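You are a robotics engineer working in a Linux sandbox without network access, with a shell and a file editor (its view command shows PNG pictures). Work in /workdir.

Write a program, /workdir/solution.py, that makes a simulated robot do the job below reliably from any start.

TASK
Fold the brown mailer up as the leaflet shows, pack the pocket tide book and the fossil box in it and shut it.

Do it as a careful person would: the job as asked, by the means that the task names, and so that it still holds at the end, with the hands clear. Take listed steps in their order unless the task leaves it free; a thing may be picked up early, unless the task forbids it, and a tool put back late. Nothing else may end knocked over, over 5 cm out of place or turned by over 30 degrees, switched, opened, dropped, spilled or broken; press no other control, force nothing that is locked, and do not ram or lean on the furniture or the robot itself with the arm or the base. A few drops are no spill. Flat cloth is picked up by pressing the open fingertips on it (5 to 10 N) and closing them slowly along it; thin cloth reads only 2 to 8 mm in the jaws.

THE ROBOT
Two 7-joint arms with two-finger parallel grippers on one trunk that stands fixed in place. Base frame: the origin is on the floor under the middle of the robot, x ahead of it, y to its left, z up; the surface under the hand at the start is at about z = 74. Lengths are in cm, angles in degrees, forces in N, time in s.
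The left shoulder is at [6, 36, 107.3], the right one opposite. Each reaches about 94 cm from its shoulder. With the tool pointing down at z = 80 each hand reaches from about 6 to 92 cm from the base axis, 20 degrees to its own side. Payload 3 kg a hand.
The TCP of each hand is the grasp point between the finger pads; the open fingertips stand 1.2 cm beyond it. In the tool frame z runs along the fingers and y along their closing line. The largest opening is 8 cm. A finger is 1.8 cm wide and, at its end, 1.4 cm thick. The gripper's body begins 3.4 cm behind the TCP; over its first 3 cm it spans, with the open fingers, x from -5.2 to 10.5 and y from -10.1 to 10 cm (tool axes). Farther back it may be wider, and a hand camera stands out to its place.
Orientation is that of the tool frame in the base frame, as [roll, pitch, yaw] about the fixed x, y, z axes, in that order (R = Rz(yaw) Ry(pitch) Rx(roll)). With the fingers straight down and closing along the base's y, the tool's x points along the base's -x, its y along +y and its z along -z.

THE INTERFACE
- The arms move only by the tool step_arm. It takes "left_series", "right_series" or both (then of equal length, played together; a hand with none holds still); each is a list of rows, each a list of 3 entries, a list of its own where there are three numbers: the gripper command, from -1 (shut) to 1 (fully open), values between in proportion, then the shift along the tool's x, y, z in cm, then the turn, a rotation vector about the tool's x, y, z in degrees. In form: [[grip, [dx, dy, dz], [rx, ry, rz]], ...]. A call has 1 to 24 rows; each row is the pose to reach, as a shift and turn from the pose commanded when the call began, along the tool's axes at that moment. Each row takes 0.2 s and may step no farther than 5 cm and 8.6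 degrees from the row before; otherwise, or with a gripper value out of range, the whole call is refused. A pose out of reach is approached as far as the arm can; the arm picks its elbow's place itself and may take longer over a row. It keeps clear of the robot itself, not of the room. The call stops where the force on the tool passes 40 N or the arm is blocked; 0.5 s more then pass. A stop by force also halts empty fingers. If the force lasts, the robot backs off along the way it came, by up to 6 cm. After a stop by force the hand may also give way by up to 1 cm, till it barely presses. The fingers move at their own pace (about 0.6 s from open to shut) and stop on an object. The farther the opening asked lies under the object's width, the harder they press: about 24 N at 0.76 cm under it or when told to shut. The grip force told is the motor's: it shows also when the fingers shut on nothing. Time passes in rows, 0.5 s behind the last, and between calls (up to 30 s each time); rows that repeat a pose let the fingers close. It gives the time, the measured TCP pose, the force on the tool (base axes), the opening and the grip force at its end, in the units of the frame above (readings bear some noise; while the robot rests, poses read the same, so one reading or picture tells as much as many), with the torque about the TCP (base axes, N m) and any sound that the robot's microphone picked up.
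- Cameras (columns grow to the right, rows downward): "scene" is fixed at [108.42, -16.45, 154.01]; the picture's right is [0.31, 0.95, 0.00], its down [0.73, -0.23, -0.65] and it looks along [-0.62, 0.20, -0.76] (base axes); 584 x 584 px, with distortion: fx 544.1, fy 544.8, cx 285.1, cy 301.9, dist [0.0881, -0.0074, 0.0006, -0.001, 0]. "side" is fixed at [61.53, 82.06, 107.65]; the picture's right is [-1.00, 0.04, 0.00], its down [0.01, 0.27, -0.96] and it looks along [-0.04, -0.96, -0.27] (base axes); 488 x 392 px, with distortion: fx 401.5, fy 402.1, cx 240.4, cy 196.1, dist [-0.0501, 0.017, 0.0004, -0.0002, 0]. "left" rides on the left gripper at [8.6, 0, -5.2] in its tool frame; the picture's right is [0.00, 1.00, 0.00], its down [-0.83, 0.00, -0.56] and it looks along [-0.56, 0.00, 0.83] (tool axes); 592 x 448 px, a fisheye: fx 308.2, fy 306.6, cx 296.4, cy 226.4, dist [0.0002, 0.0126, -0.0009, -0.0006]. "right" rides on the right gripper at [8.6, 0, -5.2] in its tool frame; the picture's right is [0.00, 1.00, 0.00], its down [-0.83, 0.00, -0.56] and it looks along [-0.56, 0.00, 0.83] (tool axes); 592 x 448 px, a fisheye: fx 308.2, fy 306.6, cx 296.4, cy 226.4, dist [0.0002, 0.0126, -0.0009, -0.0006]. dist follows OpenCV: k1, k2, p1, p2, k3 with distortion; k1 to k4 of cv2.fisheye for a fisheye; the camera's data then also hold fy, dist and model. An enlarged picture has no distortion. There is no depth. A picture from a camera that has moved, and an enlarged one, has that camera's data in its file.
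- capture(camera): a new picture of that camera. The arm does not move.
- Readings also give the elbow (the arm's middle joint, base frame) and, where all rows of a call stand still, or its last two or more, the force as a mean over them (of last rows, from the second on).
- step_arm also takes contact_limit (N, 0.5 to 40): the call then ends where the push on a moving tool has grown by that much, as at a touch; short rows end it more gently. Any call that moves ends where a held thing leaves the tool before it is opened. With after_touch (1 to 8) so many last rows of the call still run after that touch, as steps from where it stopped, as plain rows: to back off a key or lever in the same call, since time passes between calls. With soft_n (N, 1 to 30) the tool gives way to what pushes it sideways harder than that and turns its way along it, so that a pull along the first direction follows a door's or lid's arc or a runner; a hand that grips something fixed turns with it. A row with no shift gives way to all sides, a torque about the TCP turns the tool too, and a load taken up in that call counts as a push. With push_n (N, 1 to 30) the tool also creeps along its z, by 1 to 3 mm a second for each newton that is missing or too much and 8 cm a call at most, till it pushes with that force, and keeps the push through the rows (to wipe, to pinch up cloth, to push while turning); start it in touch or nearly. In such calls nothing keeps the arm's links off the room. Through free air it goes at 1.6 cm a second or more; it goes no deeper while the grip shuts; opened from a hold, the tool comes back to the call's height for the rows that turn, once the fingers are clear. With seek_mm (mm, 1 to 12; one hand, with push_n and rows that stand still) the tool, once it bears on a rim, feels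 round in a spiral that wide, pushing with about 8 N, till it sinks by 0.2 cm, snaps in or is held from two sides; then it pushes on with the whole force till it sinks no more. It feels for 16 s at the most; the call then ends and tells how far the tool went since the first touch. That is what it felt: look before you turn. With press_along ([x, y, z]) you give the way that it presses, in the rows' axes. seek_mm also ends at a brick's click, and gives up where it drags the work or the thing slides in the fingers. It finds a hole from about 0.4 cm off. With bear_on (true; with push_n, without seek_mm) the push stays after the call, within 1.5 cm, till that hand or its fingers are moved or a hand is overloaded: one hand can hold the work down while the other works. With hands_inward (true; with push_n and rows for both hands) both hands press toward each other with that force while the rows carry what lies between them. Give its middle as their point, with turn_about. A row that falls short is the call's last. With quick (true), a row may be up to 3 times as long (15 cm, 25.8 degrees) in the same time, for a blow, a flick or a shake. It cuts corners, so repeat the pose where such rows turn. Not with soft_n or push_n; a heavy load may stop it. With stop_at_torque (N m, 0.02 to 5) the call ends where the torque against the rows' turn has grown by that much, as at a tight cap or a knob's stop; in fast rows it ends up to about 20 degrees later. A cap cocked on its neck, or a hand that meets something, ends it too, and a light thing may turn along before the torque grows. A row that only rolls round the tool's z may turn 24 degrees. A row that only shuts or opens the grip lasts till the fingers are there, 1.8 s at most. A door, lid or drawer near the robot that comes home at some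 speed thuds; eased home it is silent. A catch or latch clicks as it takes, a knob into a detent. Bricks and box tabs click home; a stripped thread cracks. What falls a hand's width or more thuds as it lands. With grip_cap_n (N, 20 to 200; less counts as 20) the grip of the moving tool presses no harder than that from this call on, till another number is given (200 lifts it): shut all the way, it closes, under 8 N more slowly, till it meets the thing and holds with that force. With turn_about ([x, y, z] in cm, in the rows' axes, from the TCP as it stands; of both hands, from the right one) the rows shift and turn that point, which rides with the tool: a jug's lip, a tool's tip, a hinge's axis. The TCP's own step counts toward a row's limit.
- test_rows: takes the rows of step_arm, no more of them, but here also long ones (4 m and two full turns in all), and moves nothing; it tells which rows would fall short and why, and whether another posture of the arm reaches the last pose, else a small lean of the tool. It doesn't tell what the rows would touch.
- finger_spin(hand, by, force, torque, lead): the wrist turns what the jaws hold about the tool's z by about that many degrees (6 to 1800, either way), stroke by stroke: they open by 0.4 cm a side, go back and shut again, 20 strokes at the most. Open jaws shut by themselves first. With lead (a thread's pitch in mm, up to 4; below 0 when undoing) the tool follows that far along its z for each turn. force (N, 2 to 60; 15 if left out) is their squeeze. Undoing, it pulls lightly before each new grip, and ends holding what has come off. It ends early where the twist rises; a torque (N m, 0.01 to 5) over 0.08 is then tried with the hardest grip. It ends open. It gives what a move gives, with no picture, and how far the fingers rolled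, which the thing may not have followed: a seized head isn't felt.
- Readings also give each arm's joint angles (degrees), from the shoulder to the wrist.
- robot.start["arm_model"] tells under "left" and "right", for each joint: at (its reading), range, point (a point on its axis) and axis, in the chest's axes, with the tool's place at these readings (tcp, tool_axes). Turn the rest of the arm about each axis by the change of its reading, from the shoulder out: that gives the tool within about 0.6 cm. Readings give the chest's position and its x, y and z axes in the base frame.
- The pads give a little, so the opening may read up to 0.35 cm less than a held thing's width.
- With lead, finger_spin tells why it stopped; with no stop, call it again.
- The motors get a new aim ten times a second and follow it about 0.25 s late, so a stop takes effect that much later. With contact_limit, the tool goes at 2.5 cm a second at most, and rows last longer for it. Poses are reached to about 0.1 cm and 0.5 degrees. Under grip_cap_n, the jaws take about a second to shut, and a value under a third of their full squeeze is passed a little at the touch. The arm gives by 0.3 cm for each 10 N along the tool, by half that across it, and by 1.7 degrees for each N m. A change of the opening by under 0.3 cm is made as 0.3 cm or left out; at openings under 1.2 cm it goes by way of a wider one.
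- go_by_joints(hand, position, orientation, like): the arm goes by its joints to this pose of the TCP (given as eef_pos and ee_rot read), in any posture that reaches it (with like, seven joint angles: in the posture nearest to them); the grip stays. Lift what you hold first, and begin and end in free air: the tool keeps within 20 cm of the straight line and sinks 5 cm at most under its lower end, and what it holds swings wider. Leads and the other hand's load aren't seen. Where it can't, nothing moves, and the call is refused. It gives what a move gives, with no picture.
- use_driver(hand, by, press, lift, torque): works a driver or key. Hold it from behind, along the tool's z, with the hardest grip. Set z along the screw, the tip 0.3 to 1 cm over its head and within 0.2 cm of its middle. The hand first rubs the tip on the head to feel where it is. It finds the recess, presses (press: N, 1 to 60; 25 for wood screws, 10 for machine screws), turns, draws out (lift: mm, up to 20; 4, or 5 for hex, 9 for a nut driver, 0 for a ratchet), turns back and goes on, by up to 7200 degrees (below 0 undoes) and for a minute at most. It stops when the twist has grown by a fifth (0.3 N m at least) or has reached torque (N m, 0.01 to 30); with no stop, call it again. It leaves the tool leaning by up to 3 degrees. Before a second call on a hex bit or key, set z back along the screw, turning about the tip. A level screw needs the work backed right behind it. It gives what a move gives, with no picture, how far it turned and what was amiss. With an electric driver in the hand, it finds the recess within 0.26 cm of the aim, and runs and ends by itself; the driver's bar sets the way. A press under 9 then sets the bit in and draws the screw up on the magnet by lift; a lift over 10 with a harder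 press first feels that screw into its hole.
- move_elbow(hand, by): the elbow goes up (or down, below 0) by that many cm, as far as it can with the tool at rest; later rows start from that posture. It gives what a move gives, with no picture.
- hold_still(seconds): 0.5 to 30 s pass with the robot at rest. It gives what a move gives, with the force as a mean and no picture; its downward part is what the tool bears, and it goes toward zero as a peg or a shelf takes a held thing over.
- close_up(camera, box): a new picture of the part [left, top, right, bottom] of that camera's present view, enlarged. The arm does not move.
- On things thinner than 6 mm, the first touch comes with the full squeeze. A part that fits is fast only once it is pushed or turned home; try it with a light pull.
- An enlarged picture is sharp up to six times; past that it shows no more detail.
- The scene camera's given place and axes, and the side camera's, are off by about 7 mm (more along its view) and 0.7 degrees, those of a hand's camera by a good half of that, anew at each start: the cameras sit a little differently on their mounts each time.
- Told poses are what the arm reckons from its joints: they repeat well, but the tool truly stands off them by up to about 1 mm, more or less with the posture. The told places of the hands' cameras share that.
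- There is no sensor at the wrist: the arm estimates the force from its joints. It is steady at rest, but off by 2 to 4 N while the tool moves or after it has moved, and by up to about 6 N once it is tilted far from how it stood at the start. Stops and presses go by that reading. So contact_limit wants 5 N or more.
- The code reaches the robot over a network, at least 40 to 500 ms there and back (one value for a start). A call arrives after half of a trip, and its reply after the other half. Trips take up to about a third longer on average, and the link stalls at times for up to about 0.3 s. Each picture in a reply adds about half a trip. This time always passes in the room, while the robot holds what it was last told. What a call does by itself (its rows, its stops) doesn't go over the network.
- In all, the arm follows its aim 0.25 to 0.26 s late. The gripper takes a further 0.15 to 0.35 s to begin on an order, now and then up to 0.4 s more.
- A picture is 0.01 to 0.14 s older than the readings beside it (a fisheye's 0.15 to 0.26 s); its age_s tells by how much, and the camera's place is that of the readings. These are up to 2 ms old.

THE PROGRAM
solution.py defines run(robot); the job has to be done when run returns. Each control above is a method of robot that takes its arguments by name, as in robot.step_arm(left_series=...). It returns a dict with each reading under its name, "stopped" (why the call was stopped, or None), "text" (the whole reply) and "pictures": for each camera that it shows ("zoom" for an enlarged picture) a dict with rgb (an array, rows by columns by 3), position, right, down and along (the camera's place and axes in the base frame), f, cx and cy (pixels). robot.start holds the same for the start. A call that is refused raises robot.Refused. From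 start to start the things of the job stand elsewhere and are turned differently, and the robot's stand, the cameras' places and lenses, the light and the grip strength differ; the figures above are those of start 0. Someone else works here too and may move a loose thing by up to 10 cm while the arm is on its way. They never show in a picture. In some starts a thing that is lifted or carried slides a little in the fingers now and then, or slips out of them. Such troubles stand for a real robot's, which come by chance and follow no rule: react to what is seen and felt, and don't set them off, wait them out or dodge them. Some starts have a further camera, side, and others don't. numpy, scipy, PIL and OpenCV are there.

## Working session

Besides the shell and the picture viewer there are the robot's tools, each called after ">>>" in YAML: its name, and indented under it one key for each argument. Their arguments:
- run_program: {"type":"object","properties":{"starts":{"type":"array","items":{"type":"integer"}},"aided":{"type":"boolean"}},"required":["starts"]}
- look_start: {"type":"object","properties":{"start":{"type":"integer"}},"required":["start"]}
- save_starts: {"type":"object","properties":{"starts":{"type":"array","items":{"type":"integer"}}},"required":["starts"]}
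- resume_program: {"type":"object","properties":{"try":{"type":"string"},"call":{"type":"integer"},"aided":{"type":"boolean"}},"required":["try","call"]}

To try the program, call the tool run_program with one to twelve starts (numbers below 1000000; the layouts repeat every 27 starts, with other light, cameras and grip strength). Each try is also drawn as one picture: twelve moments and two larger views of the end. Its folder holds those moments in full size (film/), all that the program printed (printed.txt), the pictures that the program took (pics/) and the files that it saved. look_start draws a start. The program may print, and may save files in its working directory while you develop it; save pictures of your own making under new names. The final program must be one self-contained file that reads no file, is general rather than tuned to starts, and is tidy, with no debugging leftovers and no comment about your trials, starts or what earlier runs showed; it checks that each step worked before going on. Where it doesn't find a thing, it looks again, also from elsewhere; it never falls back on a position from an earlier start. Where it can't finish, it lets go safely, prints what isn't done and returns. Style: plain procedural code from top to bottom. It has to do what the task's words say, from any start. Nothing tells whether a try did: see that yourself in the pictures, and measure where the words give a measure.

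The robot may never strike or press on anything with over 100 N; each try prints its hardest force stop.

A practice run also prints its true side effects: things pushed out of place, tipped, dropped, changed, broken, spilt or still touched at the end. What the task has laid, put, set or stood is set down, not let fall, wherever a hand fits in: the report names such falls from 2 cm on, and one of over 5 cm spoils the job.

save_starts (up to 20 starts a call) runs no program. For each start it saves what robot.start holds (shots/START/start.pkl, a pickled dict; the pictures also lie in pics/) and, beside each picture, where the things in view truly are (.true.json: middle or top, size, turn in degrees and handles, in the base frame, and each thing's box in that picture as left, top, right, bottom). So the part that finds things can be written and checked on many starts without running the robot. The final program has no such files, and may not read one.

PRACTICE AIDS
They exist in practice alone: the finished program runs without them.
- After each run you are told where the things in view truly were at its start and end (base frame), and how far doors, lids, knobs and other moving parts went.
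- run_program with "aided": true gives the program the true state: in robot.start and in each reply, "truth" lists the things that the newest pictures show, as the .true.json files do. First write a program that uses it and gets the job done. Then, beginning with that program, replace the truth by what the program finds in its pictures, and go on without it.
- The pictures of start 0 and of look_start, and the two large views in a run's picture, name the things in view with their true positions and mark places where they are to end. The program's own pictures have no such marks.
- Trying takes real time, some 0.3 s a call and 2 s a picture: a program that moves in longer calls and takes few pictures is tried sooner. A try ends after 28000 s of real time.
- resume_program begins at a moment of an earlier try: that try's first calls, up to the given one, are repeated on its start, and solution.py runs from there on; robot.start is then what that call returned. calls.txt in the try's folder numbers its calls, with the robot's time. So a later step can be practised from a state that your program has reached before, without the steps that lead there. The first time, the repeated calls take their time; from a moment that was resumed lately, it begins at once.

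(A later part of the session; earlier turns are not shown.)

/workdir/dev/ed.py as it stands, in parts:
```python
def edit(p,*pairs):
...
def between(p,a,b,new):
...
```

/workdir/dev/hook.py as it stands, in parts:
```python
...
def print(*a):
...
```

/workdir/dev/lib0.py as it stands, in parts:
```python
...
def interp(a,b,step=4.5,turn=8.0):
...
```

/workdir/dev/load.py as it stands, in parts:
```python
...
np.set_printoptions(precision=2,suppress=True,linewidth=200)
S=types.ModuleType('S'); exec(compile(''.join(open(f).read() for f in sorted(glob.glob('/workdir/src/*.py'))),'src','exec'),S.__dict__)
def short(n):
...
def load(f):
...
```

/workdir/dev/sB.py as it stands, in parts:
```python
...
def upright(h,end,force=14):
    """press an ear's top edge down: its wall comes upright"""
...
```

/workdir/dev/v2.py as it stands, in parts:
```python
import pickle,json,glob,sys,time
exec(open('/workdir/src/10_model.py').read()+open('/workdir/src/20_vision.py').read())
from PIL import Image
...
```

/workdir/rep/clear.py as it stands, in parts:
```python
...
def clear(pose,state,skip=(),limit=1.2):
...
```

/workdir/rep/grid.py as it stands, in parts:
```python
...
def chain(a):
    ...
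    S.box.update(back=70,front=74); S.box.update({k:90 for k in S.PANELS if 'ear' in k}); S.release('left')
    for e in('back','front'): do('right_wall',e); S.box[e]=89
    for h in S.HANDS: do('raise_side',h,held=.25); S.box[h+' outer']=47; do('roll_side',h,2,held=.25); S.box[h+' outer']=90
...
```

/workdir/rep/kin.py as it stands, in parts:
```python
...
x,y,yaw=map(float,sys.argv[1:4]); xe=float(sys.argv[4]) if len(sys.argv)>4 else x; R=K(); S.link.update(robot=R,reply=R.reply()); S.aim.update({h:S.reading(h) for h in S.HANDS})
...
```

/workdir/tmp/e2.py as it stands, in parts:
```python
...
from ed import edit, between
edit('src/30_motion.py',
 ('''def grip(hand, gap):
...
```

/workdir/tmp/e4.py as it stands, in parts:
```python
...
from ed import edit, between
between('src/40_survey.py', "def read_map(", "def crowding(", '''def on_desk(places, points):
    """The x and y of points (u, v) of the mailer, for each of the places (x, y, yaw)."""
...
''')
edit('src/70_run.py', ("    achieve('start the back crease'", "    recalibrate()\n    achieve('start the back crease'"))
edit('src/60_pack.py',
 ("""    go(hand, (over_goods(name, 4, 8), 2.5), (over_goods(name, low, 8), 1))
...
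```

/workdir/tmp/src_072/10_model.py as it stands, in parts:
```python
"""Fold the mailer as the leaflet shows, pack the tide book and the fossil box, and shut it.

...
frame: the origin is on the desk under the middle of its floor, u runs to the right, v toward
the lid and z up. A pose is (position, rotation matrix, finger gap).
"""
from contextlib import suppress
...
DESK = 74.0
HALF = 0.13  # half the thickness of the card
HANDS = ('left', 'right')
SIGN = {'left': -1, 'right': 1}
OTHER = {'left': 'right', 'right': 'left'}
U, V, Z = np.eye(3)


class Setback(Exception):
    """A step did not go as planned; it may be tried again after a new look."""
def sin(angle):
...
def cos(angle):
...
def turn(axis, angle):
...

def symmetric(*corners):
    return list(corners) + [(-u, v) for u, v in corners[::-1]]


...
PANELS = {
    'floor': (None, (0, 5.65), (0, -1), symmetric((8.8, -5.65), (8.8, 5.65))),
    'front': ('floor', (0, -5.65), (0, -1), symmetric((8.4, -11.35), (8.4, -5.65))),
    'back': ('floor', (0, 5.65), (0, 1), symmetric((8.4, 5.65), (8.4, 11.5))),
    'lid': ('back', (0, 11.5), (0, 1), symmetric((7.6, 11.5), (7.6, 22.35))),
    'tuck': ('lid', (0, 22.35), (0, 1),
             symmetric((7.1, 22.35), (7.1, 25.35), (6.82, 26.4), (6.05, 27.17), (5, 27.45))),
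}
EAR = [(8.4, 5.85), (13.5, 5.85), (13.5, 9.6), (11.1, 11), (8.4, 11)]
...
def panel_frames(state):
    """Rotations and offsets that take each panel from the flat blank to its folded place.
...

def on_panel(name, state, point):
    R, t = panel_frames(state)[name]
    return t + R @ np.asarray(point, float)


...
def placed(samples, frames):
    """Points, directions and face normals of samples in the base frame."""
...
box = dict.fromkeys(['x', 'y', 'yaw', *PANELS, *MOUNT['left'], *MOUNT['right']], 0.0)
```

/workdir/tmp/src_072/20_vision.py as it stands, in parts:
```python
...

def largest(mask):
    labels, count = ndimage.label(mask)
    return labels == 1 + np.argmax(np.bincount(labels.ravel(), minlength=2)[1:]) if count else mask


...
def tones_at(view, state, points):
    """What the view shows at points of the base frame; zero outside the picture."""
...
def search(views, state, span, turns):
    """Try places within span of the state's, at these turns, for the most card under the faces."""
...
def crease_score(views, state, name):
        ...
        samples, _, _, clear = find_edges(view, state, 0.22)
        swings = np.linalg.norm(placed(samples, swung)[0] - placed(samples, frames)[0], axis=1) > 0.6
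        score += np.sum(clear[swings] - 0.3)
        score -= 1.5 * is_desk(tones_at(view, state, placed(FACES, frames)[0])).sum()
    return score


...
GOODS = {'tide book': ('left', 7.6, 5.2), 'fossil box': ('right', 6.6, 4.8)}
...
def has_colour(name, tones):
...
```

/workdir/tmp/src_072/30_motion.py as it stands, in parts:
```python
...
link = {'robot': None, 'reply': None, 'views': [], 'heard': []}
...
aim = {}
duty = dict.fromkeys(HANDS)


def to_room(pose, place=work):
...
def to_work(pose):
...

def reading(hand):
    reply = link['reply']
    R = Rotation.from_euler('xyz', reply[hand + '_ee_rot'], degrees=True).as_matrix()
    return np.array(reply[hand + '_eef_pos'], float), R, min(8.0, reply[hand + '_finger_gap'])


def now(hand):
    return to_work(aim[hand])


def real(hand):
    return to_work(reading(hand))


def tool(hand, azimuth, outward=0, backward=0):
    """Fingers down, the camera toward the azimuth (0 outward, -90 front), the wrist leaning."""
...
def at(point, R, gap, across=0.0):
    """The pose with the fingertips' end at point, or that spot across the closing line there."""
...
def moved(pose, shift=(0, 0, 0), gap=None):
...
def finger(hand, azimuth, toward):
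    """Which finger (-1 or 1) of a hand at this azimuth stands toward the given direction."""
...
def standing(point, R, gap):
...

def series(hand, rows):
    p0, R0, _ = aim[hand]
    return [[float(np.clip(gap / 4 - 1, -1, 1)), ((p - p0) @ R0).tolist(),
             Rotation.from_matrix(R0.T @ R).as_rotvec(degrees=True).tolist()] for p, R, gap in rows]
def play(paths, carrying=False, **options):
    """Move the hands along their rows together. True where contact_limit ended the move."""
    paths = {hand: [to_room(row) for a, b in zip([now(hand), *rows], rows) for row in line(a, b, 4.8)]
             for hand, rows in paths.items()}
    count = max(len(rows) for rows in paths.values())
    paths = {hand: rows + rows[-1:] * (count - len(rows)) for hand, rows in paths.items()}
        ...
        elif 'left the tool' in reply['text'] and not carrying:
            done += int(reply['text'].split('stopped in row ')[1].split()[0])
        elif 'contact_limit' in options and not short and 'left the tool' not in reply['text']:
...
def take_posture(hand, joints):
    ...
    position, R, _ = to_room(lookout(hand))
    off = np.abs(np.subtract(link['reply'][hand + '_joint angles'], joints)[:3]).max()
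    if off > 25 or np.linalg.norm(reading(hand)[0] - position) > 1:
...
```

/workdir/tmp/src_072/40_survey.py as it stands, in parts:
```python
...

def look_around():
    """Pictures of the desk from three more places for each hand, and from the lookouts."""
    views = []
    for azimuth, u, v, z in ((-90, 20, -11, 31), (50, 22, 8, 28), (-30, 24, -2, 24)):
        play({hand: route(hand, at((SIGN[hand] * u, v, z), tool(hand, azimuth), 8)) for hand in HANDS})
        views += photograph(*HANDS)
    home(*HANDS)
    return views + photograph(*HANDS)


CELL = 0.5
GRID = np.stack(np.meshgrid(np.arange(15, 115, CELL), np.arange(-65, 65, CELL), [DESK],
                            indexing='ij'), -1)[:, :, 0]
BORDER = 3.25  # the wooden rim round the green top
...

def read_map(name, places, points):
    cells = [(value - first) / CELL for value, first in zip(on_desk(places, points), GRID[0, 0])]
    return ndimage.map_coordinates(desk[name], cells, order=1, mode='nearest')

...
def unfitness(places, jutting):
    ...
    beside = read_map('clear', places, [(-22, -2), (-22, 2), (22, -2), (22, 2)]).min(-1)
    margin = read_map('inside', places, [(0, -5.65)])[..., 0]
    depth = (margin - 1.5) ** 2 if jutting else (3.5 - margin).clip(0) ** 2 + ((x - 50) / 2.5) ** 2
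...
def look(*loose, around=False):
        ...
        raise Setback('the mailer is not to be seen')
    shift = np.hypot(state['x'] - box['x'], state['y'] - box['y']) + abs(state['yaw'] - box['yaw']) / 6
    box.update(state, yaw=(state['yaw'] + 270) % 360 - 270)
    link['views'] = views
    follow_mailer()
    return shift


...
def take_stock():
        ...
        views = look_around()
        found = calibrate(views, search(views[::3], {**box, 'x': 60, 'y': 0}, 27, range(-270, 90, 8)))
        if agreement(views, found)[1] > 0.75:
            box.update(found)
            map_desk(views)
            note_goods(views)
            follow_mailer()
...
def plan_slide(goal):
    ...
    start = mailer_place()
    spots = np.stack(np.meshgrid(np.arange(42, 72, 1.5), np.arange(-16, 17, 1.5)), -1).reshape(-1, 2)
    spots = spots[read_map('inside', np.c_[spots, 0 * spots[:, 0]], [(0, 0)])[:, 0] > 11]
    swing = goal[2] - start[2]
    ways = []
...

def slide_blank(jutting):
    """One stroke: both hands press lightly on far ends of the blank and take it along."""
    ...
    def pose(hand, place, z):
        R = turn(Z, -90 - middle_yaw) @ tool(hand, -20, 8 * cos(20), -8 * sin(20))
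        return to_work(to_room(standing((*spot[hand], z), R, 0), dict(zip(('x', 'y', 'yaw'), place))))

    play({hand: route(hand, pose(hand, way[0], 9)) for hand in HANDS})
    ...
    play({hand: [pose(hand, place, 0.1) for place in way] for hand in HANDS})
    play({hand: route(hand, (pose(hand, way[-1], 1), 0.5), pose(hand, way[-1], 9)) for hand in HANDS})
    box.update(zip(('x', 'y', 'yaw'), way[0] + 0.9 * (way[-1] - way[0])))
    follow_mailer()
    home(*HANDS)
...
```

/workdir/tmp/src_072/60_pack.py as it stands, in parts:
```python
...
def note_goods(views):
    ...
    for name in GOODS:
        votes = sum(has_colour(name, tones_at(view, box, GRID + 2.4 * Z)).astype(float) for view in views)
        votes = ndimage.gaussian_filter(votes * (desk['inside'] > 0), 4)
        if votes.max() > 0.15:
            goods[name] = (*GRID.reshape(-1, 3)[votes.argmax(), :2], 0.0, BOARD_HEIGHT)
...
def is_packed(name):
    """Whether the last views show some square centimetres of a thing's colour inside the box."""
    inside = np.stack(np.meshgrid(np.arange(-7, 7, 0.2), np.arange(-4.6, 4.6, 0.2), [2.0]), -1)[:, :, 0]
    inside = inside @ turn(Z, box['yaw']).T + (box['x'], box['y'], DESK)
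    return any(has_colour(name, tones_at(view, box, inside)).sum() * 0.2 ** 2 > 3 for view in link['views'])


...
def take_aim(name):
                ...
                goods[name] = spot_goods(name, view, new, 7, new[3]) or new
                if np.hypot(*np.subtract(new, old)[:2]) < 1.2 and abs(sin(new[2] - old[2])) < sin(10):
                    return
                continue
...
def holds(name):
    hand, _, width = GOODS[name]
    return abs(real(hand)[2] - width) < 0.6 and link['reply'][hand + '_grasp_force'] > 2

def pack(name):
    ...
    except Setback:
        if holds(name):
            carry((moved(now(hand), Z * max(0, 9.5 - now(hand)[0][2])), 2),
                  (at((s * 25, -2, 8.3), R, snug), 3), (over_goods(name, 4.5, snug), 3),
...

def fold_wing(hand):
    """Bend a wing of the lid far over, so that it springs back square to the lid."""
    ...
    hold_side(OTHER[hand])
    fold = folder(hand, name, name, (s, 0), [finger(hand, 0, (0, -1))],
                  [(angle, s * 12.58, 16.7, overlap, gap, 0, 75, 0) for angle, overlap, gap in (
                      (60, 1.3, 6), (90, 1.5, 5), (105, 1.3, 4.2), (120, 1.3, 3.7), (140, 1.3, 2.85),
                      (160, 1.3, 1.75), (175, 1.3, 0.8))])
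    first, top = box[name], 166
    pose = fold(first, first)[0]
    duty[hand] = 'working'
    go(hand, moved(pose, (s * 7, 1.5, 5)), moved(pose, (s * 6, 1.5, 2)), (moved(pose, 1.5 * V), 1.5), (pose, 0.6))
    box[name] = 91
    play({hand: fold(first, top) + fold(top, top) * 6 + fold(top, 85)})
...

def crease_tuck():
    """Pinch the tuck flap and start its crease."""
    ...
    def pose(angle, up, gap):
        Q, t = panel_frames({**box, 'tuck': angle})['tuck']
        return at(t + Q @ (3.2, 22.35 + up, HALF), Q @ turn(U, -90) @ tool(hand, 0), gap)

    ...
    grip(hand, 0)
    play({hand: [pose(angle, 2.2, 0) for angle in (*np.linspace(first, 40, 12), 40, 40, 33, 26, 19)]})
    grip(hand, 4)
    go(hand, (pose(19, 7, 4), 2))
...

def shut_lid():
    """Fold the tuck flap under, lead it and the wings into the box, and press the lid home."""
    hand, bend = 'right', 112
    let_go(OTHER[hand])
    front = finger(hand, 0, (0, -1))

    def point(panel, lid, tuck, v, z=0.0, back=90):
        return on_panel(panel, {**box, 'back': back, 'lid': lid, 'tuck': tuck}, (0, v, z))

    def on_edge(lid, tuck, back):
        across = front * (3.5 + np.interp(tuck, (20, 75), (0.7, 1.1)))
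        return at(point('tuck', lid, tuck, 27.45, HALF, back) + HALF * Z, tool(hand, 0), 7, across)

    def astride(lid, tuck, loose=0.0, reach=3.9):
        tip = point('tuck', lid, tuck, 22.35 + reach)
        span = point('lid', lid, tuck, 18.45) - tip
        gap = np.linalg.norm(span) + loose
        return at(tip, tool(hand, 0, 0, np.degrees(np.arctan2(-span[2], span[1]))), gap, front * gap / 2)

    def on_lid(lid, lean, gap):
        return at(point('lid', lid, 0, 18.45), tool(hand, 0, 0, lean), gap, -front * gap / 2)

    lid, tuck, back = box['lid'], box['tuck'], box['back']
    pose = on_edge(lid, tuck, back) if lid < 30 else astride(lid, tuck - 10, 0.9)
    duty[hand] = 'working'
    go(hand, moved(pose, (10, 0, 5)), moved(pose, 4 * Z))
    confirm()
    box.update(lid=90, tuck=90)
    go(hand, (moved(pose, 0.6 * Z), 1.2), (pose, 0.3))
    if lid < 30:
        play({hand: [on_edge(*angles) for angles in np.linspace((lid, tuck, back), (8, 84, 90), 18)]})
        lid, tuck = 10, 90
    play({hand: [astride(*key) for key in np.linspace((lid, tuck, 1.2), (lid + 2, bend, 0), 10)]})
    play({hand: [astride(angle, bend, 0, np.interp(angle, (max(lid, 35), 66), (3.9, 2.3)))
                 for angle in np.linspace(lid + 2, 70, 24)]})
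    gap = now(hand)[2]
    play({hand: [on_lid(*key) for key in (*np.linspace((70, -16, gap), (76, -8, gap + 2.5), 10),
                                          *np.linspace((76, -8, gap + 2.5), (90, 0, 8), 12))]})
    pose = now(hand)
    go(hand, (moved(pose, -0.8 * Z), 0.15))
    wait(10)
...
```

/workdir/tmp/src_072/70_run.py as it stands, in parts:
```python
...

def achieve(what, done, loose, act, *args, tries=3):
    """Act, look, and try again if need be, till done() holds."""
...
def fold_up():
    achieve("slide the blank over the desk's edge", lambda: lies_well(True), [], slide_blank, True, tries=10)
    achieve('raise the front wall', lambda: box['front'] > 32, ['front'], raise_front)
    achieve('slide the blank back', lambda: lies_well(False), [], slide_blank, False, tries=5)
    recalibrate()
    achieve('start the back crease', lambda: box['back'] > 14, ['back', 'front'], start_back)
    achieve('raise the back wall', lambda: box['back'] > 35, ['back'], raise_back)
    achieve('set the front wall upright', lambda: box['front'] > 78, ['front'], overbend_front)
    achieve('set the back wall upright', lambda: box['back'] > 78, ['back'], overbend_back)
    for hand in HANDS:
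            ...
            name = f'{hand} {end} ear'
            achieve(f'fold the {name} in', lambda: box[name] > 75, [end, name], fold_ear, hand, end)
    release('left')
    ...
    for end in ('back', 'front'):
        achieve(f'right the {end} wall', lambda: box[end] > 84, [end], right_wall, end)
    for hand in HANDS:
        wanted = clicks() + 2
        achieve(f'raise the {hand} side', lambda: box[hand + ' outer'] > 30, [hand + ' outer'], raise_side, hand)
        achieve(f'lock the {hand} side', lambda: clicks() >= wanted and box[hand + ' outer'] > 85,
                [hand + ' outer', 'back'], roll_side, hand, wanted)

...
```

```bash
cd /workdir && cat > rep/same.py <<'E'
"""python3 rep/same.py OLD_DIR : do the old and the new sources send the same rows?"""
import sys,glob,types,pickle,numpy as np
from scipy.spatial.transform import Rotation as Rot
DOWN=np.diag([-1.,1,-1])
def mod(d):
    S=types.ModuleType('S'); exec(compile(''.join(open(f).read() for f in sorted(glob.glob(d+'/*.py'))),d,'exec'),S.__dict__); return S
class K:
    Refused=KeyError; held=0
    def __init__(s): s.cmd={'left':(np.array([56.57,20.75,98.88]),DOWN),'right':(np.array([57.79,-16.18,103.24]),DOWN)}; s.g={'left':8,'right':8}; s.log=[]; s.q={h:[0]*7 for h in s.cmd}
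    def reply(s):
        r={'stopped':None,'text':'','heard':''}
        for h,(p,R) in s.cmd.items(): r[h+'_eef_pos']=p; r[h+'_ee_rot']=Rot.from_matrix(R).as_euler('xyz',degrees=True); r[h+'_finger_gap']=max(s.g[h],s.held); r[h+'_grasp_force']=9; r[h+'_joint angles']=s.q[h]
        return r
    def go_by_joints(s,hand,position,orientation,like):
        s.cmd[hand]=(np.array(position),Rot.from_euler('xyz',orientation,degrees=True).as_matrix()); s.q[hand]=like; s.log.append(('gbj',hand,np.r_[position,like])); return s.reply()
    def hold_still(s,seconds): s.log.append(('wait','',np.array([seconds]))); return s.reply()
    def step_arm(s,left_series=None,right_series=None,**kw):
        for h,v in(('left',left_series),('right',right_series)):
            if v:
                p,R=s.cmd[h]; s.cmd[h]=(p+R@v[-1][1],R@Rot.from_rotvec(v[-1][2],degrees=True).as_matrix()); s.g[h]=4*v[-1][0]+4
                s.log.append(('step'+str(kw),h,np.array([[r[0],*r[1],*r[2]] for r in v])))
        return s.reply()
def chain(S):
    R=K(); out={}; S.link.update(robot=R,reply=R.reply()); S.aim.update({h:S.reading(h) for h in S.HANDS})
    G=pickle.load(open('/workdir/runs/072_start3/state.pkl','rb'))['G']; S.desk.update(G['desk']); S.box.update(G['box'])
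    S.look=lambda *a,**k:R.log.append(('look'+str(a),'',np.zeros(1))) or 0; S.photograph=lambda *h:[None]*len(h); S.search=lambda v,s,*a:s; S.follow_mailer(); S.home(*S.HANDS)
    def aim(name): S.duty[S.GOODS[name][0]]='working'; S.go(S.GOODS[name][0],S.over_goods(name,14,8))
    S.take_aim=aim; S.goods.update({'tide book':(66,30,20,.8),'fossil box':(60,-35,-15,.8)})
    def do(f,*a,held=0,**st):
        R.held=held; R.log=[]; getattr(S,f)(*a); out[' '.join(map(str,[f,*a]))]=R.log; S.box.update({k.replace('_',' '):v for k,v in st.items()})
    do('look_around'); do('slide_blank',True,x=50,y=2,yaw=-94); S.follow_mailer()
    do('raise_front',front=47); do('start_back',back=20); do('raise_back',back=45); do('overbend_front',front=89); do('overbend_back',back=91,left_front_ear=-14,right_front_ear=-14,left_back_ear=-23,right_back_ear=-23)
    for h in S.HANDS:
        for e in('back','front'): do('fold_ear',h,e); S.box[e]=76
    S.box.update(back=70,front=74); S.box.update({k:90 for k in S.PANELS if 'ear' in k}); S.release('left')
    for e in('back','front'): do('right_wall',e); S.box[e]=89
    for h in S.HANDS: do('raise_side',h,held=.25); S.box[h+' outer']=47; do('roll_side',h,2,held=.25); S.box[h+' outer']=90
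    for n in S.GOODS: do('pack',n,held=S.GOODS[n][2])
    for h in S.HANDS: do('fold_wing',h,held=.9)
    do('crease_tuck',held=.9,tuck=16); do('shut_lid'); return out
a,b=chain(mod(sys.argv[1])),chain(mod('/workdir/src'))
for k in a:
    if [(x[:2],x[2].shape) for x in a[k]]!=[(x[:2],x[2].shape) for x in b[k]]: print(k,'CALLS DIFFER',len(a[k]),len(b[k]),[(i,x[:2],x[2].shape,y[:2],y[2].shape) for i,(x,y) in enumerate(zip(a[k],b[k])) if (x[:2],x[2].shape)!=(y[:2],y[2].shape)][:1])
    else:
        e=max(np.abs(x[2]-y[2]).max() for x,y in zip(a[k],b[k]))
        if e>1e-6: print(k,'differs by',round(e,3))
print('compared',len(a))
E
python3 rep/same.py tmp/src_072
cat > src/50_fold.py <<'E'


# ------------------------------------------------------------------ folding

def behind(panel, state, out, spot, overlap, R, gap, side):
    """The pose with a finger on the back of a panel, reaching overlap past the edge facing out."""
    Q, t = panel_frames(state)[panel]
    edge = np.max(np.dot(PANELS[panel][3], out))
    out = np.array([*out, 0.0])
    along = np.cross(Z, out)
    corners = finger_points(gap, side) @ (Q.T @ R).T
    shift = -overlap - (corners[:, 0] @ out).min()
    under = corners[corners @ out + shift <= 0]
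    top = under[:, 2].max()
    touch = np.average(under @ along, weights=np.exp((under[:, 2] - top) / 0.3))
    return t + Q @ (out * (edge + shift) + np.abs(along) * spot - along * touch - Z * top), R, gap


def folder(hand, crease, panel, out, side, keys, **angles):
    """A function that gives the rows in which a finger leads a crease from one angle to another.

    The finger (side) lies behind the panel, at the edge that faces out. Each key is: the crease's
    angle, the spot along that edge, the overlap, the finger gap, and the tool's azimuth, outward
    lean and backward lean.
    """
    keys, state = np.array(keys, float), {**box, 'floor': 0, **angles}

    def pose(angle):
        spot, overlap, gap, *lean = (np.interp(angle, keys[:, 0], key) for key in keys.T[1:])
        return behind(panel, {**state, crease: angle}, out, spot, overlap,
                      tool(hand, *lean), gap, side)

    def rows(start, end):
        count = int(np.ceil(abs(end - start) / 5)) + 1
        return [pose(angle) for angle in np.linspace(start, end, count)]
    return rows


def reach(hand, pose, *offsets):
    """Bring a hand to a pose by way of these offsets from it, slowly at the end."""
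    *far, near = (moved(pose, offset) for offset in offsets)
    duty[hand] = 'working'
    go(hand, *far, (near, 1.5), (pose, 0.6))


def hold_down(hand, u, v, R, force):
    """Press the blank on the desk with both fingertips."""
    pose = standing((u, v, 2 * HALF), R, 8)
    duty[hand] = 'working'
    go(hand, moved(pose, 9 * Z))
    if duty[OTHER[hand]] == 'looking':
        confirm()
    go(hand, (moved(pose, 0.4 * Z), 1.3), (moved(pose, -Z * force / STIFFNESS), 0.12))


def hold_flap(hand):
    """Hold the blank by the side flap, unless the hand does so already."""
    if duty[hand] != 'holding the flap':
        hold_down(hand, SIGN[hand] * 16.5, 0, tool(hand, 0, 24), 28)
        duty[hand] = 'holding the flap'
        look()


def release(hand):
    """Lift a hand off the blank and take it to its lookout."""
    if duty[hand] != 'looking':
        go(hand, (moved(now(hand), 6 * Z), 2))
        home(hand)


def raise_front():
    """Get a finger under the front wall, where it juts over the desk's edge, and stand it up."""
    hold_down('right', 6, 6.2, tool('right', 0, 24), 22)
    fold = folder('left', 'front', 'front', FRONT, [finger('left', 0, FRONT)],
                  [(0, -3, 1.2, 8, 0, 0, -31), (25, -3, 1.3, 8, 0, 0, -28),
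                   (60, -3, 1.4, 6, 0, 4, -18), (100, -3, 1.4, 4, 0, 8, -8)])
    first, top = box['front'] - 4, 98
    pose = fold(first, first)[0]
    duty['left'] = 'working'
    go('left', at((-6, -10, 7), tool('left', 0, 0, -8), 8), (moved(pose, -2 * V), 1.5), (pose, 0.6))
    box['front'] = 47
    play({'left': fold(first, top) + fold(top, top) * 3 + fold(top, 40)})
    go('left', moved(now('left'), -V), (at((-6, -10, 10), tool('left', 0), 8), 2))
    go('right', (moved(now('right'), 6 * Z), 2))
    home(*HANDS)


def start_back():
    """With the back wall held down, lift the floor by the front wall: the back crease starts."""
    take_posture('left', ELBOW_UP)
    hold_down('right', 6, 12.8, tool('right', 0, 26), 22)
    fold = folder('left', 'floor', 'front', FRONT, [finger('left', 0, FRONT)],
                  [(0, -5, 3.7, 6, 0, 4, -25), (50, -5, 3.8, 6, 0, 8, -8)], front=66)
    pose = fold(0, 0)[0]
    above = at((-6, -9.5, 9), tool('left', 0, 4, -4), 6)
    duty['left'] = 'working'
    go('left', above, (moved(pose, -4.3 * V), 1.5), (pose, 0.6))
    box['back'] = 22
    play({'left': fold(0, 48)})
    wait(3)
    play({'left': fold(48, 22)})
    release('right')
    play({'left': fold(22, 0)})
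    go('left', (moved(pose, -4.3 * V), 1), (above, 2))
    home('left')


def raise_back():
    """Stand the back wall up, with a finger under the side of the tuck flap."""
    hold_down('right', 9.5, -3, tool('right', -90), 22)
    fold = folder('left', 'back', 'tuck', LEFT, [finger('left', -45, LEFT)],
                  [(5, 24, 1.6, 8, -70, 40, 0), (45, 24, 2.0, 8, -50, 40, 0),
                   (100, 24, 2.2, 8, -20, 40, 0)])
    first, top = box['back'] - 2, 95
    reach('left', fold(first, first)[0], (-5, -6, 12), (-3, 0, 7), -3 * U)
    box['back'] = 47
    play({'left': fold(first, top) + fold(top, top) * 3 + fold(top, 42)})
    go('left', moved(now('left'), -4 * U), moved(now('left'), (-9, -4, 5)))
    go('right', (moved(now('right'), 6 * Z), 2))
    home(*HANDS)


def dwell(hand):
    """Bring the hand itself, not just its aim, to the end of a fold, and let the crease set."""
    goal = now(hand)[0]
    for _ in range(3):
        missing = goal - real(hand)[0]
        nudge = missing * min(1.2, 0.5 / (np.linalg.norm(missing) + 1e-6))
        go(hand, (moved(now(hand), nudge), 0.15))
    wait(10)


def overbend_front():
    """Bend the front wall far over, so that it springs back to upright."""
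    hold_flap('right')
    fold = folder('left', 'front', 'front', FRONT, [finger('left', 0, FRONT)],
                  [(60, 3, 1.0, 6, 0, 5, -15), (110, 3, 2.6, 4, 0, 5, 0),
                   (130, 3, 1.8, 4, 0, 5, 0), (160, 3, 1.5, 4, 0, 5, 0)])
    first, top = box['front'], 149
    reach('left', fold(first, first)[0], (-4, -3, 12), (0, -2, 8), -2 * V)
    box.update({'front': 89, 'left front ear': -15, 'right front ear': -15})
    play({'left': fold(first, top)})
    dwell('left')
    play({'left': fold(top, 75)})
    go('left', moved(now('left'), -V), (moved(now('left'), (0, -1, 6)), 2))
    home('left')


def overbend_back():
    """Lay the lid far over the front, so that the back wall springs back to upright."""
    hold_flap('right')
    fold = folder('left', 'back', 'tuck', BACK, (-1, 1),
                  [(40, -2, 2, 3, 90, 10, 0), (100, -2, 2, 3, 90, 10, 10),
                   (106, 0, 2, 3, 90, 5, 25), (114, 2, 12, 3, 90, 0, 20),
                   (135, 2, 17.5, 3, 90, 0, 15), (160, 2, 18, 3, 90, 0, 0)])
    first, top = box['back'], 148
    reach('left', fold(first, first)[0], (-14, 0, 6), (0, 1.3, 4), 1.3 * V)
    box.update({'back': 91, 'left back ear': -23, 'right back ear': -23})
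    play({'left': fold(first, top)})
    dwell('left')
    play({'left': fold(top, 114)})
    R = tool('left', 90, 5, 5)
    go('left', moved(now('left'), 4 * V), at((-2, 12.5, 12), R, 3), at((-22, 12, 14), R, 3))
    home('left')


def fold_ear(hand, end):
    """Turn an ear of the front or back wall in, over the floor."""
    s, name = SIGN[hand], f'{hand} {end} ear'
    release(hand)
    hold_flap(OTHER[hand])
    if end == 'front':
        take_posture(hand, ELBOW_UP)
        fold = folder(hand, name, name, FRONT, [finger(hand, -128, FRONT)],
                      [(0, s * 12.4, 3.2, 8, -128, 0, -6), (80, s * 12.6, 3.2, 2, -90, 0, -5),
                       (180, s * 12.6, 3.2, 2, -90, 0, 0)])
        off, above = -V, 7 * Z
    else:
        fold = folder(hand, name, name, BACK, [finger(hand, 0, BACK)],
                      [(-25, s * 13.5, 2.4, 8, 28, 29, 2), (0, s * 13.6, 2.9, 7.5, 12, 31, 0),
                       (20, s * 13.0, 2.9, 6, 5, 31, 0), (60, s * 12.6, 2.7, 3.5, -45, 16, -14),
                       (105, s * 12.6, 2.4, 3, -90, 0, -8)])
        off, above = V, np.array([s * 6, 0, 3])
    first, top = box[name], 175
    reach(hand, fold(first, first)[0], off + above + (s * 3, 0, 4), off + above, off)
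    box[name] = 90
    play({hand: fold(first, top) + fold(top, top) * 5 + fold(top, 80)})
    go(hand, moved(now(hand), s * 0.7 * U), (moved(now(hand), (s * 0.7, 0, 7)), 2))
    home(hand)


def straighten_wall(end):
    """Press down on the top edge of an ear: its wall comes upright."""
    hand, s = 'left', -1 if end == 'front' else 1
    release(OTHER[hand])
    take_posture(hand, ELBOW_UP)
    R = tool(hand, -90, 0, -27 if end == 'back' else 0)

    def on_ear(angle):
        point = on_panel(f'{hand} {end} ear', {**box, end: angle}, (-11.0, s * 11.15, HALF))
        return standing(point - s * 0.3 * V, R, 0)

    first, last = on_ear(box[end]), on_ear(91)
    duty[hand] = 'working'
    go(hand, moved(first, (-8, -4, 8)), moved(first, (0, -1, 4)))
    confirm()
    box[end] = 89
    go(hand, (moved(first, 0.8 * Z), 1.5), (first, 0.4), (last, 0.25),
       (moved(last, -0.55 * Z), 0.15))
    wait(1)
    go(hand, (moved(last, (0, -1.5, 5)), 1.5))
    home(hand)


def hold_wall(hand):
    """Pinch the front wall, unless the hand does so already, and hold it upright."""
    if duty[hand] == 'holding the wall':
        return
    s, R, height = SIGN[hand], tool(hand, 0, 32), 4.3

    def pose(angle, gap):
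        return at((s * 5.2, -FLOOR_V - height * cos(angle) / sin(angle), height), R, gap)

    first = pose(box['front'], 3)
    duty[hand] = 'working'
    go(hand, moved(first, (s * 4, 0, 7)))
    confirm()
    go(hand, (moved(first, (s * 1.5, 0, 2.5)), 2.5), (first, 1.2))
    grip(hand, 0, 30)
    go(hand, (pose(87, 0), 0.3), (moved(pose(87, 0), -0.53 * Z), 0.15))
    duty[hand] = 'holding the wall'
    if not 0.1 < real(hand)[2] < 0.8:
        raise Setback('the fingers missed the front wall')
    look('front')


def let_go(hand):
    """Undo a pinch and draw the fingers off along their own line."""
    if duty[hand] == 'looking':
        return
    pose = (real(hand)[0], now(hand)[1], now(hand)[2])
    go(hand, (pose, 0.3))
    grip(hand, 3)
    go(hand, (moved(pose, -6 * pose[1][:, 2], 3), 2))
    home(hand)


def raise_side(hand):
    """Tip the box, so that a finger gets under a side flap, and stand that flap up."""
    other, s = OTHER[hand], SIGN[hand]
    let_go(hand)
    let_go(other)
    hold_wall(other)
    flap, lift = FLAP_U - FLOOR_U, 5.3
    pivot = FLOOR_U + 0.1 if box[other + ' outer'] > 80 else FLAP_U
    tipping, axis = np.degrees(lift / (FLAP_U + pivot)), -s * pivot * U
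    held, hoist = now(other), real(other)[0][2] - now(other)[0][2] + 0.4

    def tipped(share, lifted):
        Q = turn(-s * V, tipping * share)
        return axis + Q @ (held[0] - axis) + Z * hoist * lifted, Q @ held[1], 0

    def pose(u, z, lean=30):
        return at((s * u, -0.4, z), tool(hand, -90, lean), 5, 2.5 * finger(hand, -90, (s, 0)))

    def under_edge(angle, overlap, slack=0.0):
        return pose(FLOOR_U + flap * cos(angle) - overlap * sin(30) + slack,
                    HALF + flap * sin(angle) - overlap * cos(30))

    def behind_flap(angle):
        return pose(FLOOR_U + HALF + 10.4 * cos(angle), HALF + 10.4 * sin(angle),
                    min(30, 92 - angle))

    shares, under = np.linspace(0, 1, 9), pose(FLAP_U - 0.7, 2.9)
    duty[hand] = 'working'
    go(hand, moved(under, (s * 3, 0, 8)), (moved(under, s * 3 * U), 1.5))
    play({other: [tipped(0, k) for k in shares[::2]] + [tipped(k, 1) for k in shares]})
    go(hand, (under, 0.6), (under_edge(24, 2.5, 0.35), 0.6))
    box[hand + ' outer'] = 47
    # The box goes down again while the flap stays on the finger.
    play({other: [tipped(1 - k, 1 - k) for k in shares],
          hand: [under_edge(24 + 6 * k, 2.5 - 0.4 * k, 0.35 * (1 - k)) for k in shares]})
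    play({hand: [under_edge(*key) for key in np.linspace((30, 2.1), (60, 1.6), 8)]
          + [behind_flap(angle) for angle in np.linspace(62, 94, 7)]})
    wait(1)
    go(hand, (moved(now(hand), (s * 2, 0, 3.5)), 1), (moved(now(hand), (s * 8, 0, 3.5)), 2))
    home(hand)


def clicks():
    return sum(sound.count('click') for sound in link['heard'])


# The way of the inner finger's tip in rolling a side wall, as (u, z, finger gap): first over the
# ears and down into the box, then out to the wall while the fingers close round it.
ROLL_OVER = ((7.0, 9.2, 4), (6.3, 8.3, 4), (5.9, 7.3, 4), (5.7, 6.4, 4), (5.7, 3.4, 4),
             (5.7, 1.8, 3.5))
ROLL_HOME = ((6.2, 1.8, 3.0), (6.7, 1.9, 2.4), (7.2, 2.0, 1.8), (7.7, 2.1, 1.2), (8.42, 2.3, 0))


def roll_side(hand, wanted):
    """Roll the inner wall over the ears and push it down till the wanted clicks are heard."""
    s, R = SIGN[hand], tool(hand, -90)
    let_go(hand)
    hold_wall(OTHER[hand])

    def pushing(angle):
        return at((s * (FLOOR_U + 9.9 * cos(angle)), -0.4, 9.9 * sin(angle)),
                  tool(hand, -90, np.interp(angle, (60, 100), (25, 0))), 4,
                  3.4 * finger(hand, -90, (-s, 0)))

    def rolling(u, z, gap):
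        return at((s * (u + gap / 2), -0.4, z), R, gap)

    duty[hand] = 'working'
    if box[hand + ' inner'] < 45:
        first = box[hand + ' outer']
        pose = pushing(first - 3)
        go(hand, moved(pose, (s * 2.5, 0, 6)), (moved(pose, s * 2.5 * U), 1.5), (pose, 0.8))
        play({hand: [pushing(angle) for angle in np.linspace(first, 104, 12)]})
    else:
        go(hand, rolling(9, 14, 4))
    box.update({f'{hand} {name}': angle for name, angle in (
        ('outer', 90), ('top', 82), ('inner', 97), ('front ear', 90), ('back ear', 90))})
    go(hand, *[(rolling(*key), 0.4) for key in ROLL_OVER])
    for key in ROLL_HOME:
        go(hand, *[rolling(*key)] * 3, grip_cap_n=20)
    for z in (1.3, 1.0, 0.8, 0.6, 0.45, 0.3):
        if clicks() < wanted:
            go(hand, (rolling(ROLL_HOME[-1][0], z, 0), 0.15))
    let_go(hand)
    let_go(OTHER[hand])
E
cat > tmp/e.py <<'E'
import sys; sys.path.insert(0,'dev')
from ed import *
edit('src/10_model.py',
("""the lid and z up. A pose is (position, rotation matrix, finger gap).
""","""the lid and z up. A pose is (position, rotation matrix, finger gap). A crease's angle is 0 when
flat. Each step notes the angles that it expects, and the look after it measures them.
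"""),
("""HALF = 0.13  # half the thickness of the card
""",""),
("""U, V, Z = np.eye(3)
""","""U, V, Z = np.eye(3)
FRONT, BACK, LEFT = (0, -1), (0, 1), (-1, 0)
"""),
("""def symmetric(*corners):""","""HALF = 0.13  # half the thickness of the card
FLOOR_U, FLOOR_V = 8.8, 5.65  # half the floor's width and depth
FLAP_U = 21.0  # the end of a side flap, when flat
TUCK_V, TUCK_END = 22.35, 27.45  # the tuck flap's crease and end, when flat


def symmetric(*corners):"""),
("""    'floor': (None, (0, 5.65), (0, -1), symmetric((8.8, -5.65), (8.8, 5.65))),
    'front': ('floor', (0, -5.65), (0, -1), symmetric((8.4, -11.35), (8.4, -5.65))),
    'back': ('floor', (0, 5.65), (0, 1), symmetric((8.4, 5.65), (8.4, 11.5))),
    'lid': ('back', (0, 11.5), (0, 1), symmetric((7.6, 11.5), (7.6, 22.35))),
    'tuck': ('lid', (0, 22.35), (0, 1),
             symmetric((7.1, 22.35), (7.1, 25.35), (6.82, 26.4), (6.05, 27.17), (5, 27.45))),
""","""    'floor': (None, (0, FLOOR_V), FRONT, symmetric((FLOOR_U, -FLOOR_V), (FLOOR_U, FLOOR_V))),
    'front': ('floor', (0, -FLOOR_V), FRONT, symmetric((8.4, -11.35), (8.4, -FLOOR_V))),
    'back': ('floor', (0, FLOOR_V), BACK, symmetric((8.4, FLOOR_V), (8.4, 11.5))),
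    'lid': ('back', (0, 11.5), BACK, symmetric((7.6, 11.5), (7.6, TUCK_V))),
    'tuck': ('lid', (0, TUCK_V), BACK,
             symmetric((7.1, TUCK_V), (7.1, 25.35), (6.82, 26.4), (6.05, 27.17), (5, TUCK_END))),
"""),
("""def on_panel(name, state, point):
""","""def on_panel(name, state, point):
    \"\"\"Where a point of the flat blank has gone with its panel.\"\"\"
"""))
edit('src/20_vision.py',
("""        swings = np.linalg.norm(placed(samples, swung)[0] - placed(samples, frames)[0], axis=1) > 0.6
        score += np.sum(clear[swings] - 0.3)
""","""        swing = np.linalg.norm(placed(samples, swung)[0] - placed(samples, frames)[0], axis=1)
        score += np.sum(clear[swing > 0.6] - 0.3)
"""),
("""def largest(mask):
""","""def largest(mask):
    \"\"\"The largest connected patch of a mask.\"\"\"
"""))
edit('src/30_motion.py',
("""    paths = {hand: [to_room(row) for a, b in zip([now(hand), *rows], rows) for row in line(a, b, 4.8)]
             for hand, rows in paths.items()}
""","""    paths = {hand: [to_room(row) for a, b in zip([now(hand), *rows], rows)
                    for row in line(a, b, 4.8)] for hand, rows in paths.items()}
"""),
("""duty = dict.fromkeys(HANDS)
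""","""duty = dict.fromkeys(HANDS)
STIFFNESS = 28  # N for each cm that a hand's aim lies under what it presses on
"""),
("""def reading(hand):
""","""def reading(hand):
    \"\"\"A hand's measured pose in the base frame.\"\"\"
"""),
("""def now(hand):
""","""def now(hand):
    \"\"\"Where a hand is told to be.\"\"\"
"""),
("""def real(hand):
""","""def real(hand):
    \"\"\"Where a hand is.\"\"\"
"""),
("""def series(hand, rows):
""","""def series(hand, rows):
    \"\"\"Poses of the base frame as step_arm takes them.\"\"\"
"""),
("""            done += int(reply""","""            # A flap has slid off a finger, which does no harm.
            done += int(reply"""))
between('src/40_survey.py','def look_around','CELL = ','''def look_around():
    """Pictures of the desk from three more places for each hand, and from the lookouts."""
    views = []
    for azimuth, u, v, z in ((-90, 20, -11, 31), (50, 22, 8, 28), (-30, 24, -2, 24)):
        with suppress(Setback):  # a picture from short of the place will do
            play({hand: route(hand, at((SIGN[hand] * u, v, z), tool(hand, azimuth), 8))
                  for hand in HANDS})
        views += photograph(*HANDS)
    home(*HANDS)
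    return views + photograph(*HANDS)


''')
edit('src/40_survey.py',
("[(0, -5.65)]","[(0, -FLOOR_V)]"),
("""def read_map(name, places, points):
""","""def read_map(name, places, points):
    \"\"\"A desk map's values under points of the mailer, for each of the places.\"\"\"
"""),
("""    shift = np.hypot(state['x'] - box['x'], state['y'] - box['y']) + abs(state['yaw'] - box['yaw']) / 6
    box.update(state, yaw=(state['yaw'] + 270) % 360 - 270)
    link['views'] = views
    follow_mailer()
    return shift
""","""    dx, dy, swing = (state[key] - box[key] for key in ('x', 'y', 'yaw'))
    box.update(state, yaw=(state['yaw'] + 270) % 360 - 270)
    link['views'] = views
    follow_mailer()
    return np.hypot(dx, dy) + abs(swing) / 6
"""),
("""        found = calibrate(views, search(views[::3], {**box, 'x': 60, 'y': 0}, 27, range(-270, 90, 8)))
""","""        rough = search(views[::3], {**box, 'x': 60, 'y': 0}, 27, range(-270, 90, 8))
        found = calibrate(views, rough)
"""),
("""        box.update(found)
    look()
""","""        box.update(found)
"""),
("""    spots = np.stack(np.meshgrid(np.arange(42, 72, 1.5), np.arange(-16, 17, 1.5)), -1).reshape(-1, 2)
    spots = spots[read_map('inside', np.c_[spots, 0 * spots[:, 0]], [(0, 0)])[:, 0] > 11]
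""","""    spots = [(x, y) for y in np.arange(-16, 17, 1.5) for x in np.arange(42, 72, 1.5)
             if read_map('inside', (x, y, 0), [(0, 0)])[0] > 11]
"""),
("""        return to_work(to_room(standing((*spot[hand], z), R, 0), dict(zip(('x', 'y', 'yaw'), place))))
""","""        place = dict(zip(('x', 'y', 'yaw'), place))
        return to_work(to_room(standing((*spot[hand], z), R, 0), place))
"""),
("""    play({hand: route(hand, (pose(hand, way[-1], 1), 0.5), pose(hand, way[-1], 9)) for hand in HANDS})
""","""    play({hand: route(hand, (pose(hand, way[-1], 1), 0.5), pose(hand, way[-1], 9))
          for hand in HANDS})
"""))
edit('src/60_pack.py',
("""        votes = sum(has_colour(name, tones_at(view, box, GRID + 2.4 * Z)).astype(float) for view in views)
        votes = ndimage.gaussian_filter(votes * (desk['inside'] > 0), 4)
""","""        votes = sum(has_colour(name, tones_at(view, box, GRID + 2.4 * Z)) for view in views)
        votes = ndimage.gaussian_filter(np.where(desk['inside'] > 0, votes, 0.0), 4)
"""),
("""    inside = np.stack(np.meshgrid(np.arange(-7, 7, 0.2), np.arange(-4.6, 4.6, 0.2), [2.0]), -1)[:, :, 0]
    inside = inside @ turn(Z, box['yaw']).T + (box['x'], box['y'], DESK)
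    return any(has_colour(name, tones_at(view, box, inside)).sum() * 0.2 ** 2 > 3 for view in link['views'])
""","""    step = 0.2
    inside = np.stack(np.meshgrid(np.arange(-7, 7, step), np.arange(-4.6, 4.6, step), [2.0]), -1)
    inside = inside[:, :, 0] @ turn(Z, box['yaw']).T + (box['x'], box['y'], DESK)
    return any(has_colour(name, tones_at(view, box, inside)).sum() * step ** 2 > 3
               for view in link['views'])
"""),
("""                if np.hypot(*np.subtract(new, old)[:2]) < 1.2 and abs(sin(new[2] - old[2])) < sin(10):
""","""                dx, dy, swing, _ = np.subtract(new, old)
                if np.hypot(dx, dy) < 1.2 and abs(sin(swing)) < sin(10):
"""),
("""        if holds(name):
            carry((moved""","""        if holds(name):  # take it back to where it lay
            carry((moved"""),
("""                      (60, 1.3, 6), (90, 1.5, 5), (105, 1.3, 4.2), (120, 1.3, 3.7), (140, 1.3, 2.85),
                      (160, 1.3, 1.75), (175, 1.3, 0.8))])
""","""                      (60, 1.3, 6), (90, 1.5, 5), (105, 1.3, 4.2), (120, 1.3, 3.7),
                      (140, 1.3, 2.85), (160, 1.3, 1.75), (175, 1.3, 0.8))])
"""),
("[finger(hand, 0, (0, -1))]","[finger(hand, 0, FRONT)]"),
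("(angle, s * 12.58, 16.7, overlap","(angle, 16.7, overlap"),
("""    pose = fold(first, first)[0]
    duty[hand] = 'working'
    go(hand, moved(pose, (s * 7, 1.5, 5)), moved(pose, (s * 6, 1.5, 2)), (moved(pose, 1.5 * V), 1.5), (pose, 0.6))
""","""    reach(hand, fold(first, first)[0], (s * 7, 1.5, 5), (s * 6, 1.5, 2), 1.5 * V)
"""),
("(3.2, 22.35 + up, HALF)","(3.2, TUCK_V + up, HALF)"),
("""    play({hand: [pose(angle, 2.2, 0) for angle in (*np.linspace(first, 40, 12), 40, 40, 33, 26, 19)]})
""","""    angles = (*np.linspace(first, 40, 12), 40, 40, 33, 26, 19)
    play({hand: [pose(angle, 2.2, 0) for angle in angles]})
"""))
between('src/60_pack.py','def shut_lid',None,'''def shut_lid():
    """Fold the tuck flap under, lead it and the wings into the box, and press the lid home."""
    hand, bend, lid_v = 'right', 112, 18.45
    let_go(OTHER[hand])
    front = finger(hand, 0, FRONT)

    def point(panel, lid, tuck, v, z=0.0, back=90):
        return on_panel(panel, {**box, 'back': back, 'lid': lid, 'tuck': tuck}, (0, v, z))

    def on_edge(lid, tuck, back):
        """The front finger on the tuck flap's end."""
        end = point('tuck', lid, tuck, TUCK_END, HALF, back) + HALF * Z
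        return at(end, tool(hand, 0), 7, front * (3.5 + np.interp(tuck, (20, 75), (0.7, 1.1))))

    def astride(lid, tuck, loose=0.0, down=3.9):
        """One finger on the tuck flap, the other on the lid."""
        tip = point('tuck', lid, tuck, TUCK_V + down)
        span = point('lid', lid, tuck, lid_v) - tip
        gap, lean = np.linalg.norm(span) + loose, np.degrees(np.arctan2(-span[2], span[1]))
        return at(tip, tool(hand, 0, 0, lean), gap, front * gap / 2)

    def on_lid(lid, lean, gap):
        """The back finger on the lid."""
        return at(point('lid', lid, 0, lid_v), tool(hand, 0, 0, lean), gap, -front * gap / 2)

    def sweep(pose, start, end, count):
        return [pose(*key) for key in np.linspace(start, end, count)]

    lid, tuck, back = box['lid'], box['tuck'], box['back']
    first = on_edge(lid, tuck, back) if lid < 30 else astride(lid, tuck - 10, 0.9)
    duty[hand] = 'working'
    go(hand, moved(first, (10, 0, 5)), moved(first, 4 * Z))
    confirm()
    box.update(lid=90, tuck=90)
    go(hand, (moved(first, 0.6 * Z), 1.2), (first, 0.3))
    if lid < 30:
        play({hand: sweep(on_edge, (lid, tuck, back), (8, 84, 90), 18)})
        lid, tuck = 10, 90
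    play({hand: sweep(astride, (lid, tuck, 1.2), (lid + 2, bend, 0), 10)})
    play({hand: [astride(angle, bend, 0, np.interp(angle, (max(lid, 35), 66), (3.9, 2.3)))
                 for angle in np.linspace(lid + 2, 70, 24)]})
    gap = now(hand)[2]
    play({hand: sweep(on_lid, (70, -16, gap), (76, -8, gap + 2.5), 10)
          + sweep(on_lid, (76, -8, gap + 2.5), (90, 0, 8), 12)})
    shut = now(hand)
    go(hand, (moved(shut, -0.8 * Z), 0.15))
    wait(10)
    if real(hand)[0][2] > shut[0][2] + 0.25:
        raise Setback('the lid does not go home')
    go(hand, (moved(shut, 5 * Z), 0.6))
    home(hand)
''')
between('src/70_run.py','def achieve',None,'''def attempt(what, loose, act, *args):
    """Act and look at the loose creases; after a setback, let go and look from all around."""
    try:
        act(*args)
        look(*loose)
    except Setback as setback:
        print(f'Trying to {what}: {setback}.')
        back_off()
        look(*loose, around=True)


def achieve(what, done, loose, act, *args, tries=3):
    """Attempt a step till done() holds."""
    for _ in range(tries):
        if not done():
            attempt(what, loose, act, *args)
    if not done():
        raise Setback(f'could not {what}')


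def raise_walls():
    """A flat blank gives no purchase, so its first wall is lifted at the desk's edge."""
    achieve("slide the blank over the desk's edge", lambda: lies_well(True), [],
            slide_blank, True, tries=10)
    achieve('raise the front wall', lambda: box['front'] > 32, ['front'], raise_front)
    achieve('slide the blank back', lambda: lies_well(False), [], slide_blank, False, tries=5)
    attempt('check the cameras', [], recalibrate)
    achieve('start the back crease', lambda: box['back'] > 14, ['back', 'front'], start_back)
    achieve('raise the back wall', lambda: box['back'] > 35, ['back'], raise_back)
    achieve('set the front wall upright', lambda: box['front'] > 78, ['front'], overbend_front)
    achieve('set the back wall upright', lambda: box['back'] > 78, ['back'], overbend_back)


def fold_ears():
    for hand in HANDS:
        attempt('see the ears', [hand + ' back ear', hand + ' front ear'], release, hand)
        for end in ('back', 'front'):
            ear = f'{hand} {end} ear'
            achieve(f'fold the {ear} in', lambda: box[ear] > 75, [end, ear], fold_ear, hand, end)
    attempt('see the walls', ['back', 'front'], release, 'left')
    for end in ('back', 'front'):
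        achieve(f'straighten the {end} wall', lambda: box[end] > 84, [end], straighten_wall, end)


def lock_sides():
    for hand in HANDS:
        side, wanted = hand + ' outer', clicks() + 2
        achieve(f'raise the {hand} side', lambda: box[side] > 30, [side], raise_side, hand)
        achieve(f'lock the {hand} side', lambda: clicks() >= wanted and box[side] > 85,
                [side, 'back'], roll_side, hand, wanted)


def pack_goods():
    for name in GOODS:
        achieve(f'pack the {name}', lambda: is_packed(name), [], pack, name, tries=5)


def shut_mailer():
    attempt('see the wings', ['left wing', 'right wing'], release, 'right')
    for hand in HANDS:
        wing = hand + ' wing'
        achieve(f'fold the {wing}', lambda: box[wing] > 84, [wing], fold_wing, hand)
    achieve('crease the tuck flap', lambda: box['tuck'] > 10, ['tuck'], crease_tuck)
    achieve('shut the lid', lambda: box['lid'] > 80, ['lid', 'tuck'], shut_lid)


def run(robot):
    link.update(robot=robot, reply=robot.start)
    aim.update({hand: reading(hand) for hand in HANDS})
    stages = [take_stock, raise_walls, fold_ears, lock_sides, pack_goods, shut_mailer]
    try:
        while stages:
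            stages[0]()
            stages.pop(0)
        print('The mailer is folded, packed and shut.')
    except (Setback, robot.Refused) as setback:
        left = ', '.join(stage.__name__.replace('_', ' ') for stage in stages)
        print(f'Stopped: {setback}. Not done: {left}.')
    finally:
        with suppress(Setback, robot.Refused):
            back_off()
''')
E
python3 tmp/e.py; sed -i "s/right_wall/straighten_wall/" rep/grid.py; sed -i "s/do('right_wall',e)/S.right_wall=getattr(S,'straighten_wall',None) or S.right_wall; do('right_wall',e)/" rep/same.py; python3 rep/same.py tmp/src_072; awk 'length($0) > 100 { print FILENAME ":" FNR }' src/*.py
```

```text
compared 23
raise_side left CALLS DIFFER 15 15 [(13, ('step{}', 'left'), (8, 7), ('step{}', 'left'), (9, 7))]
compared 23
```

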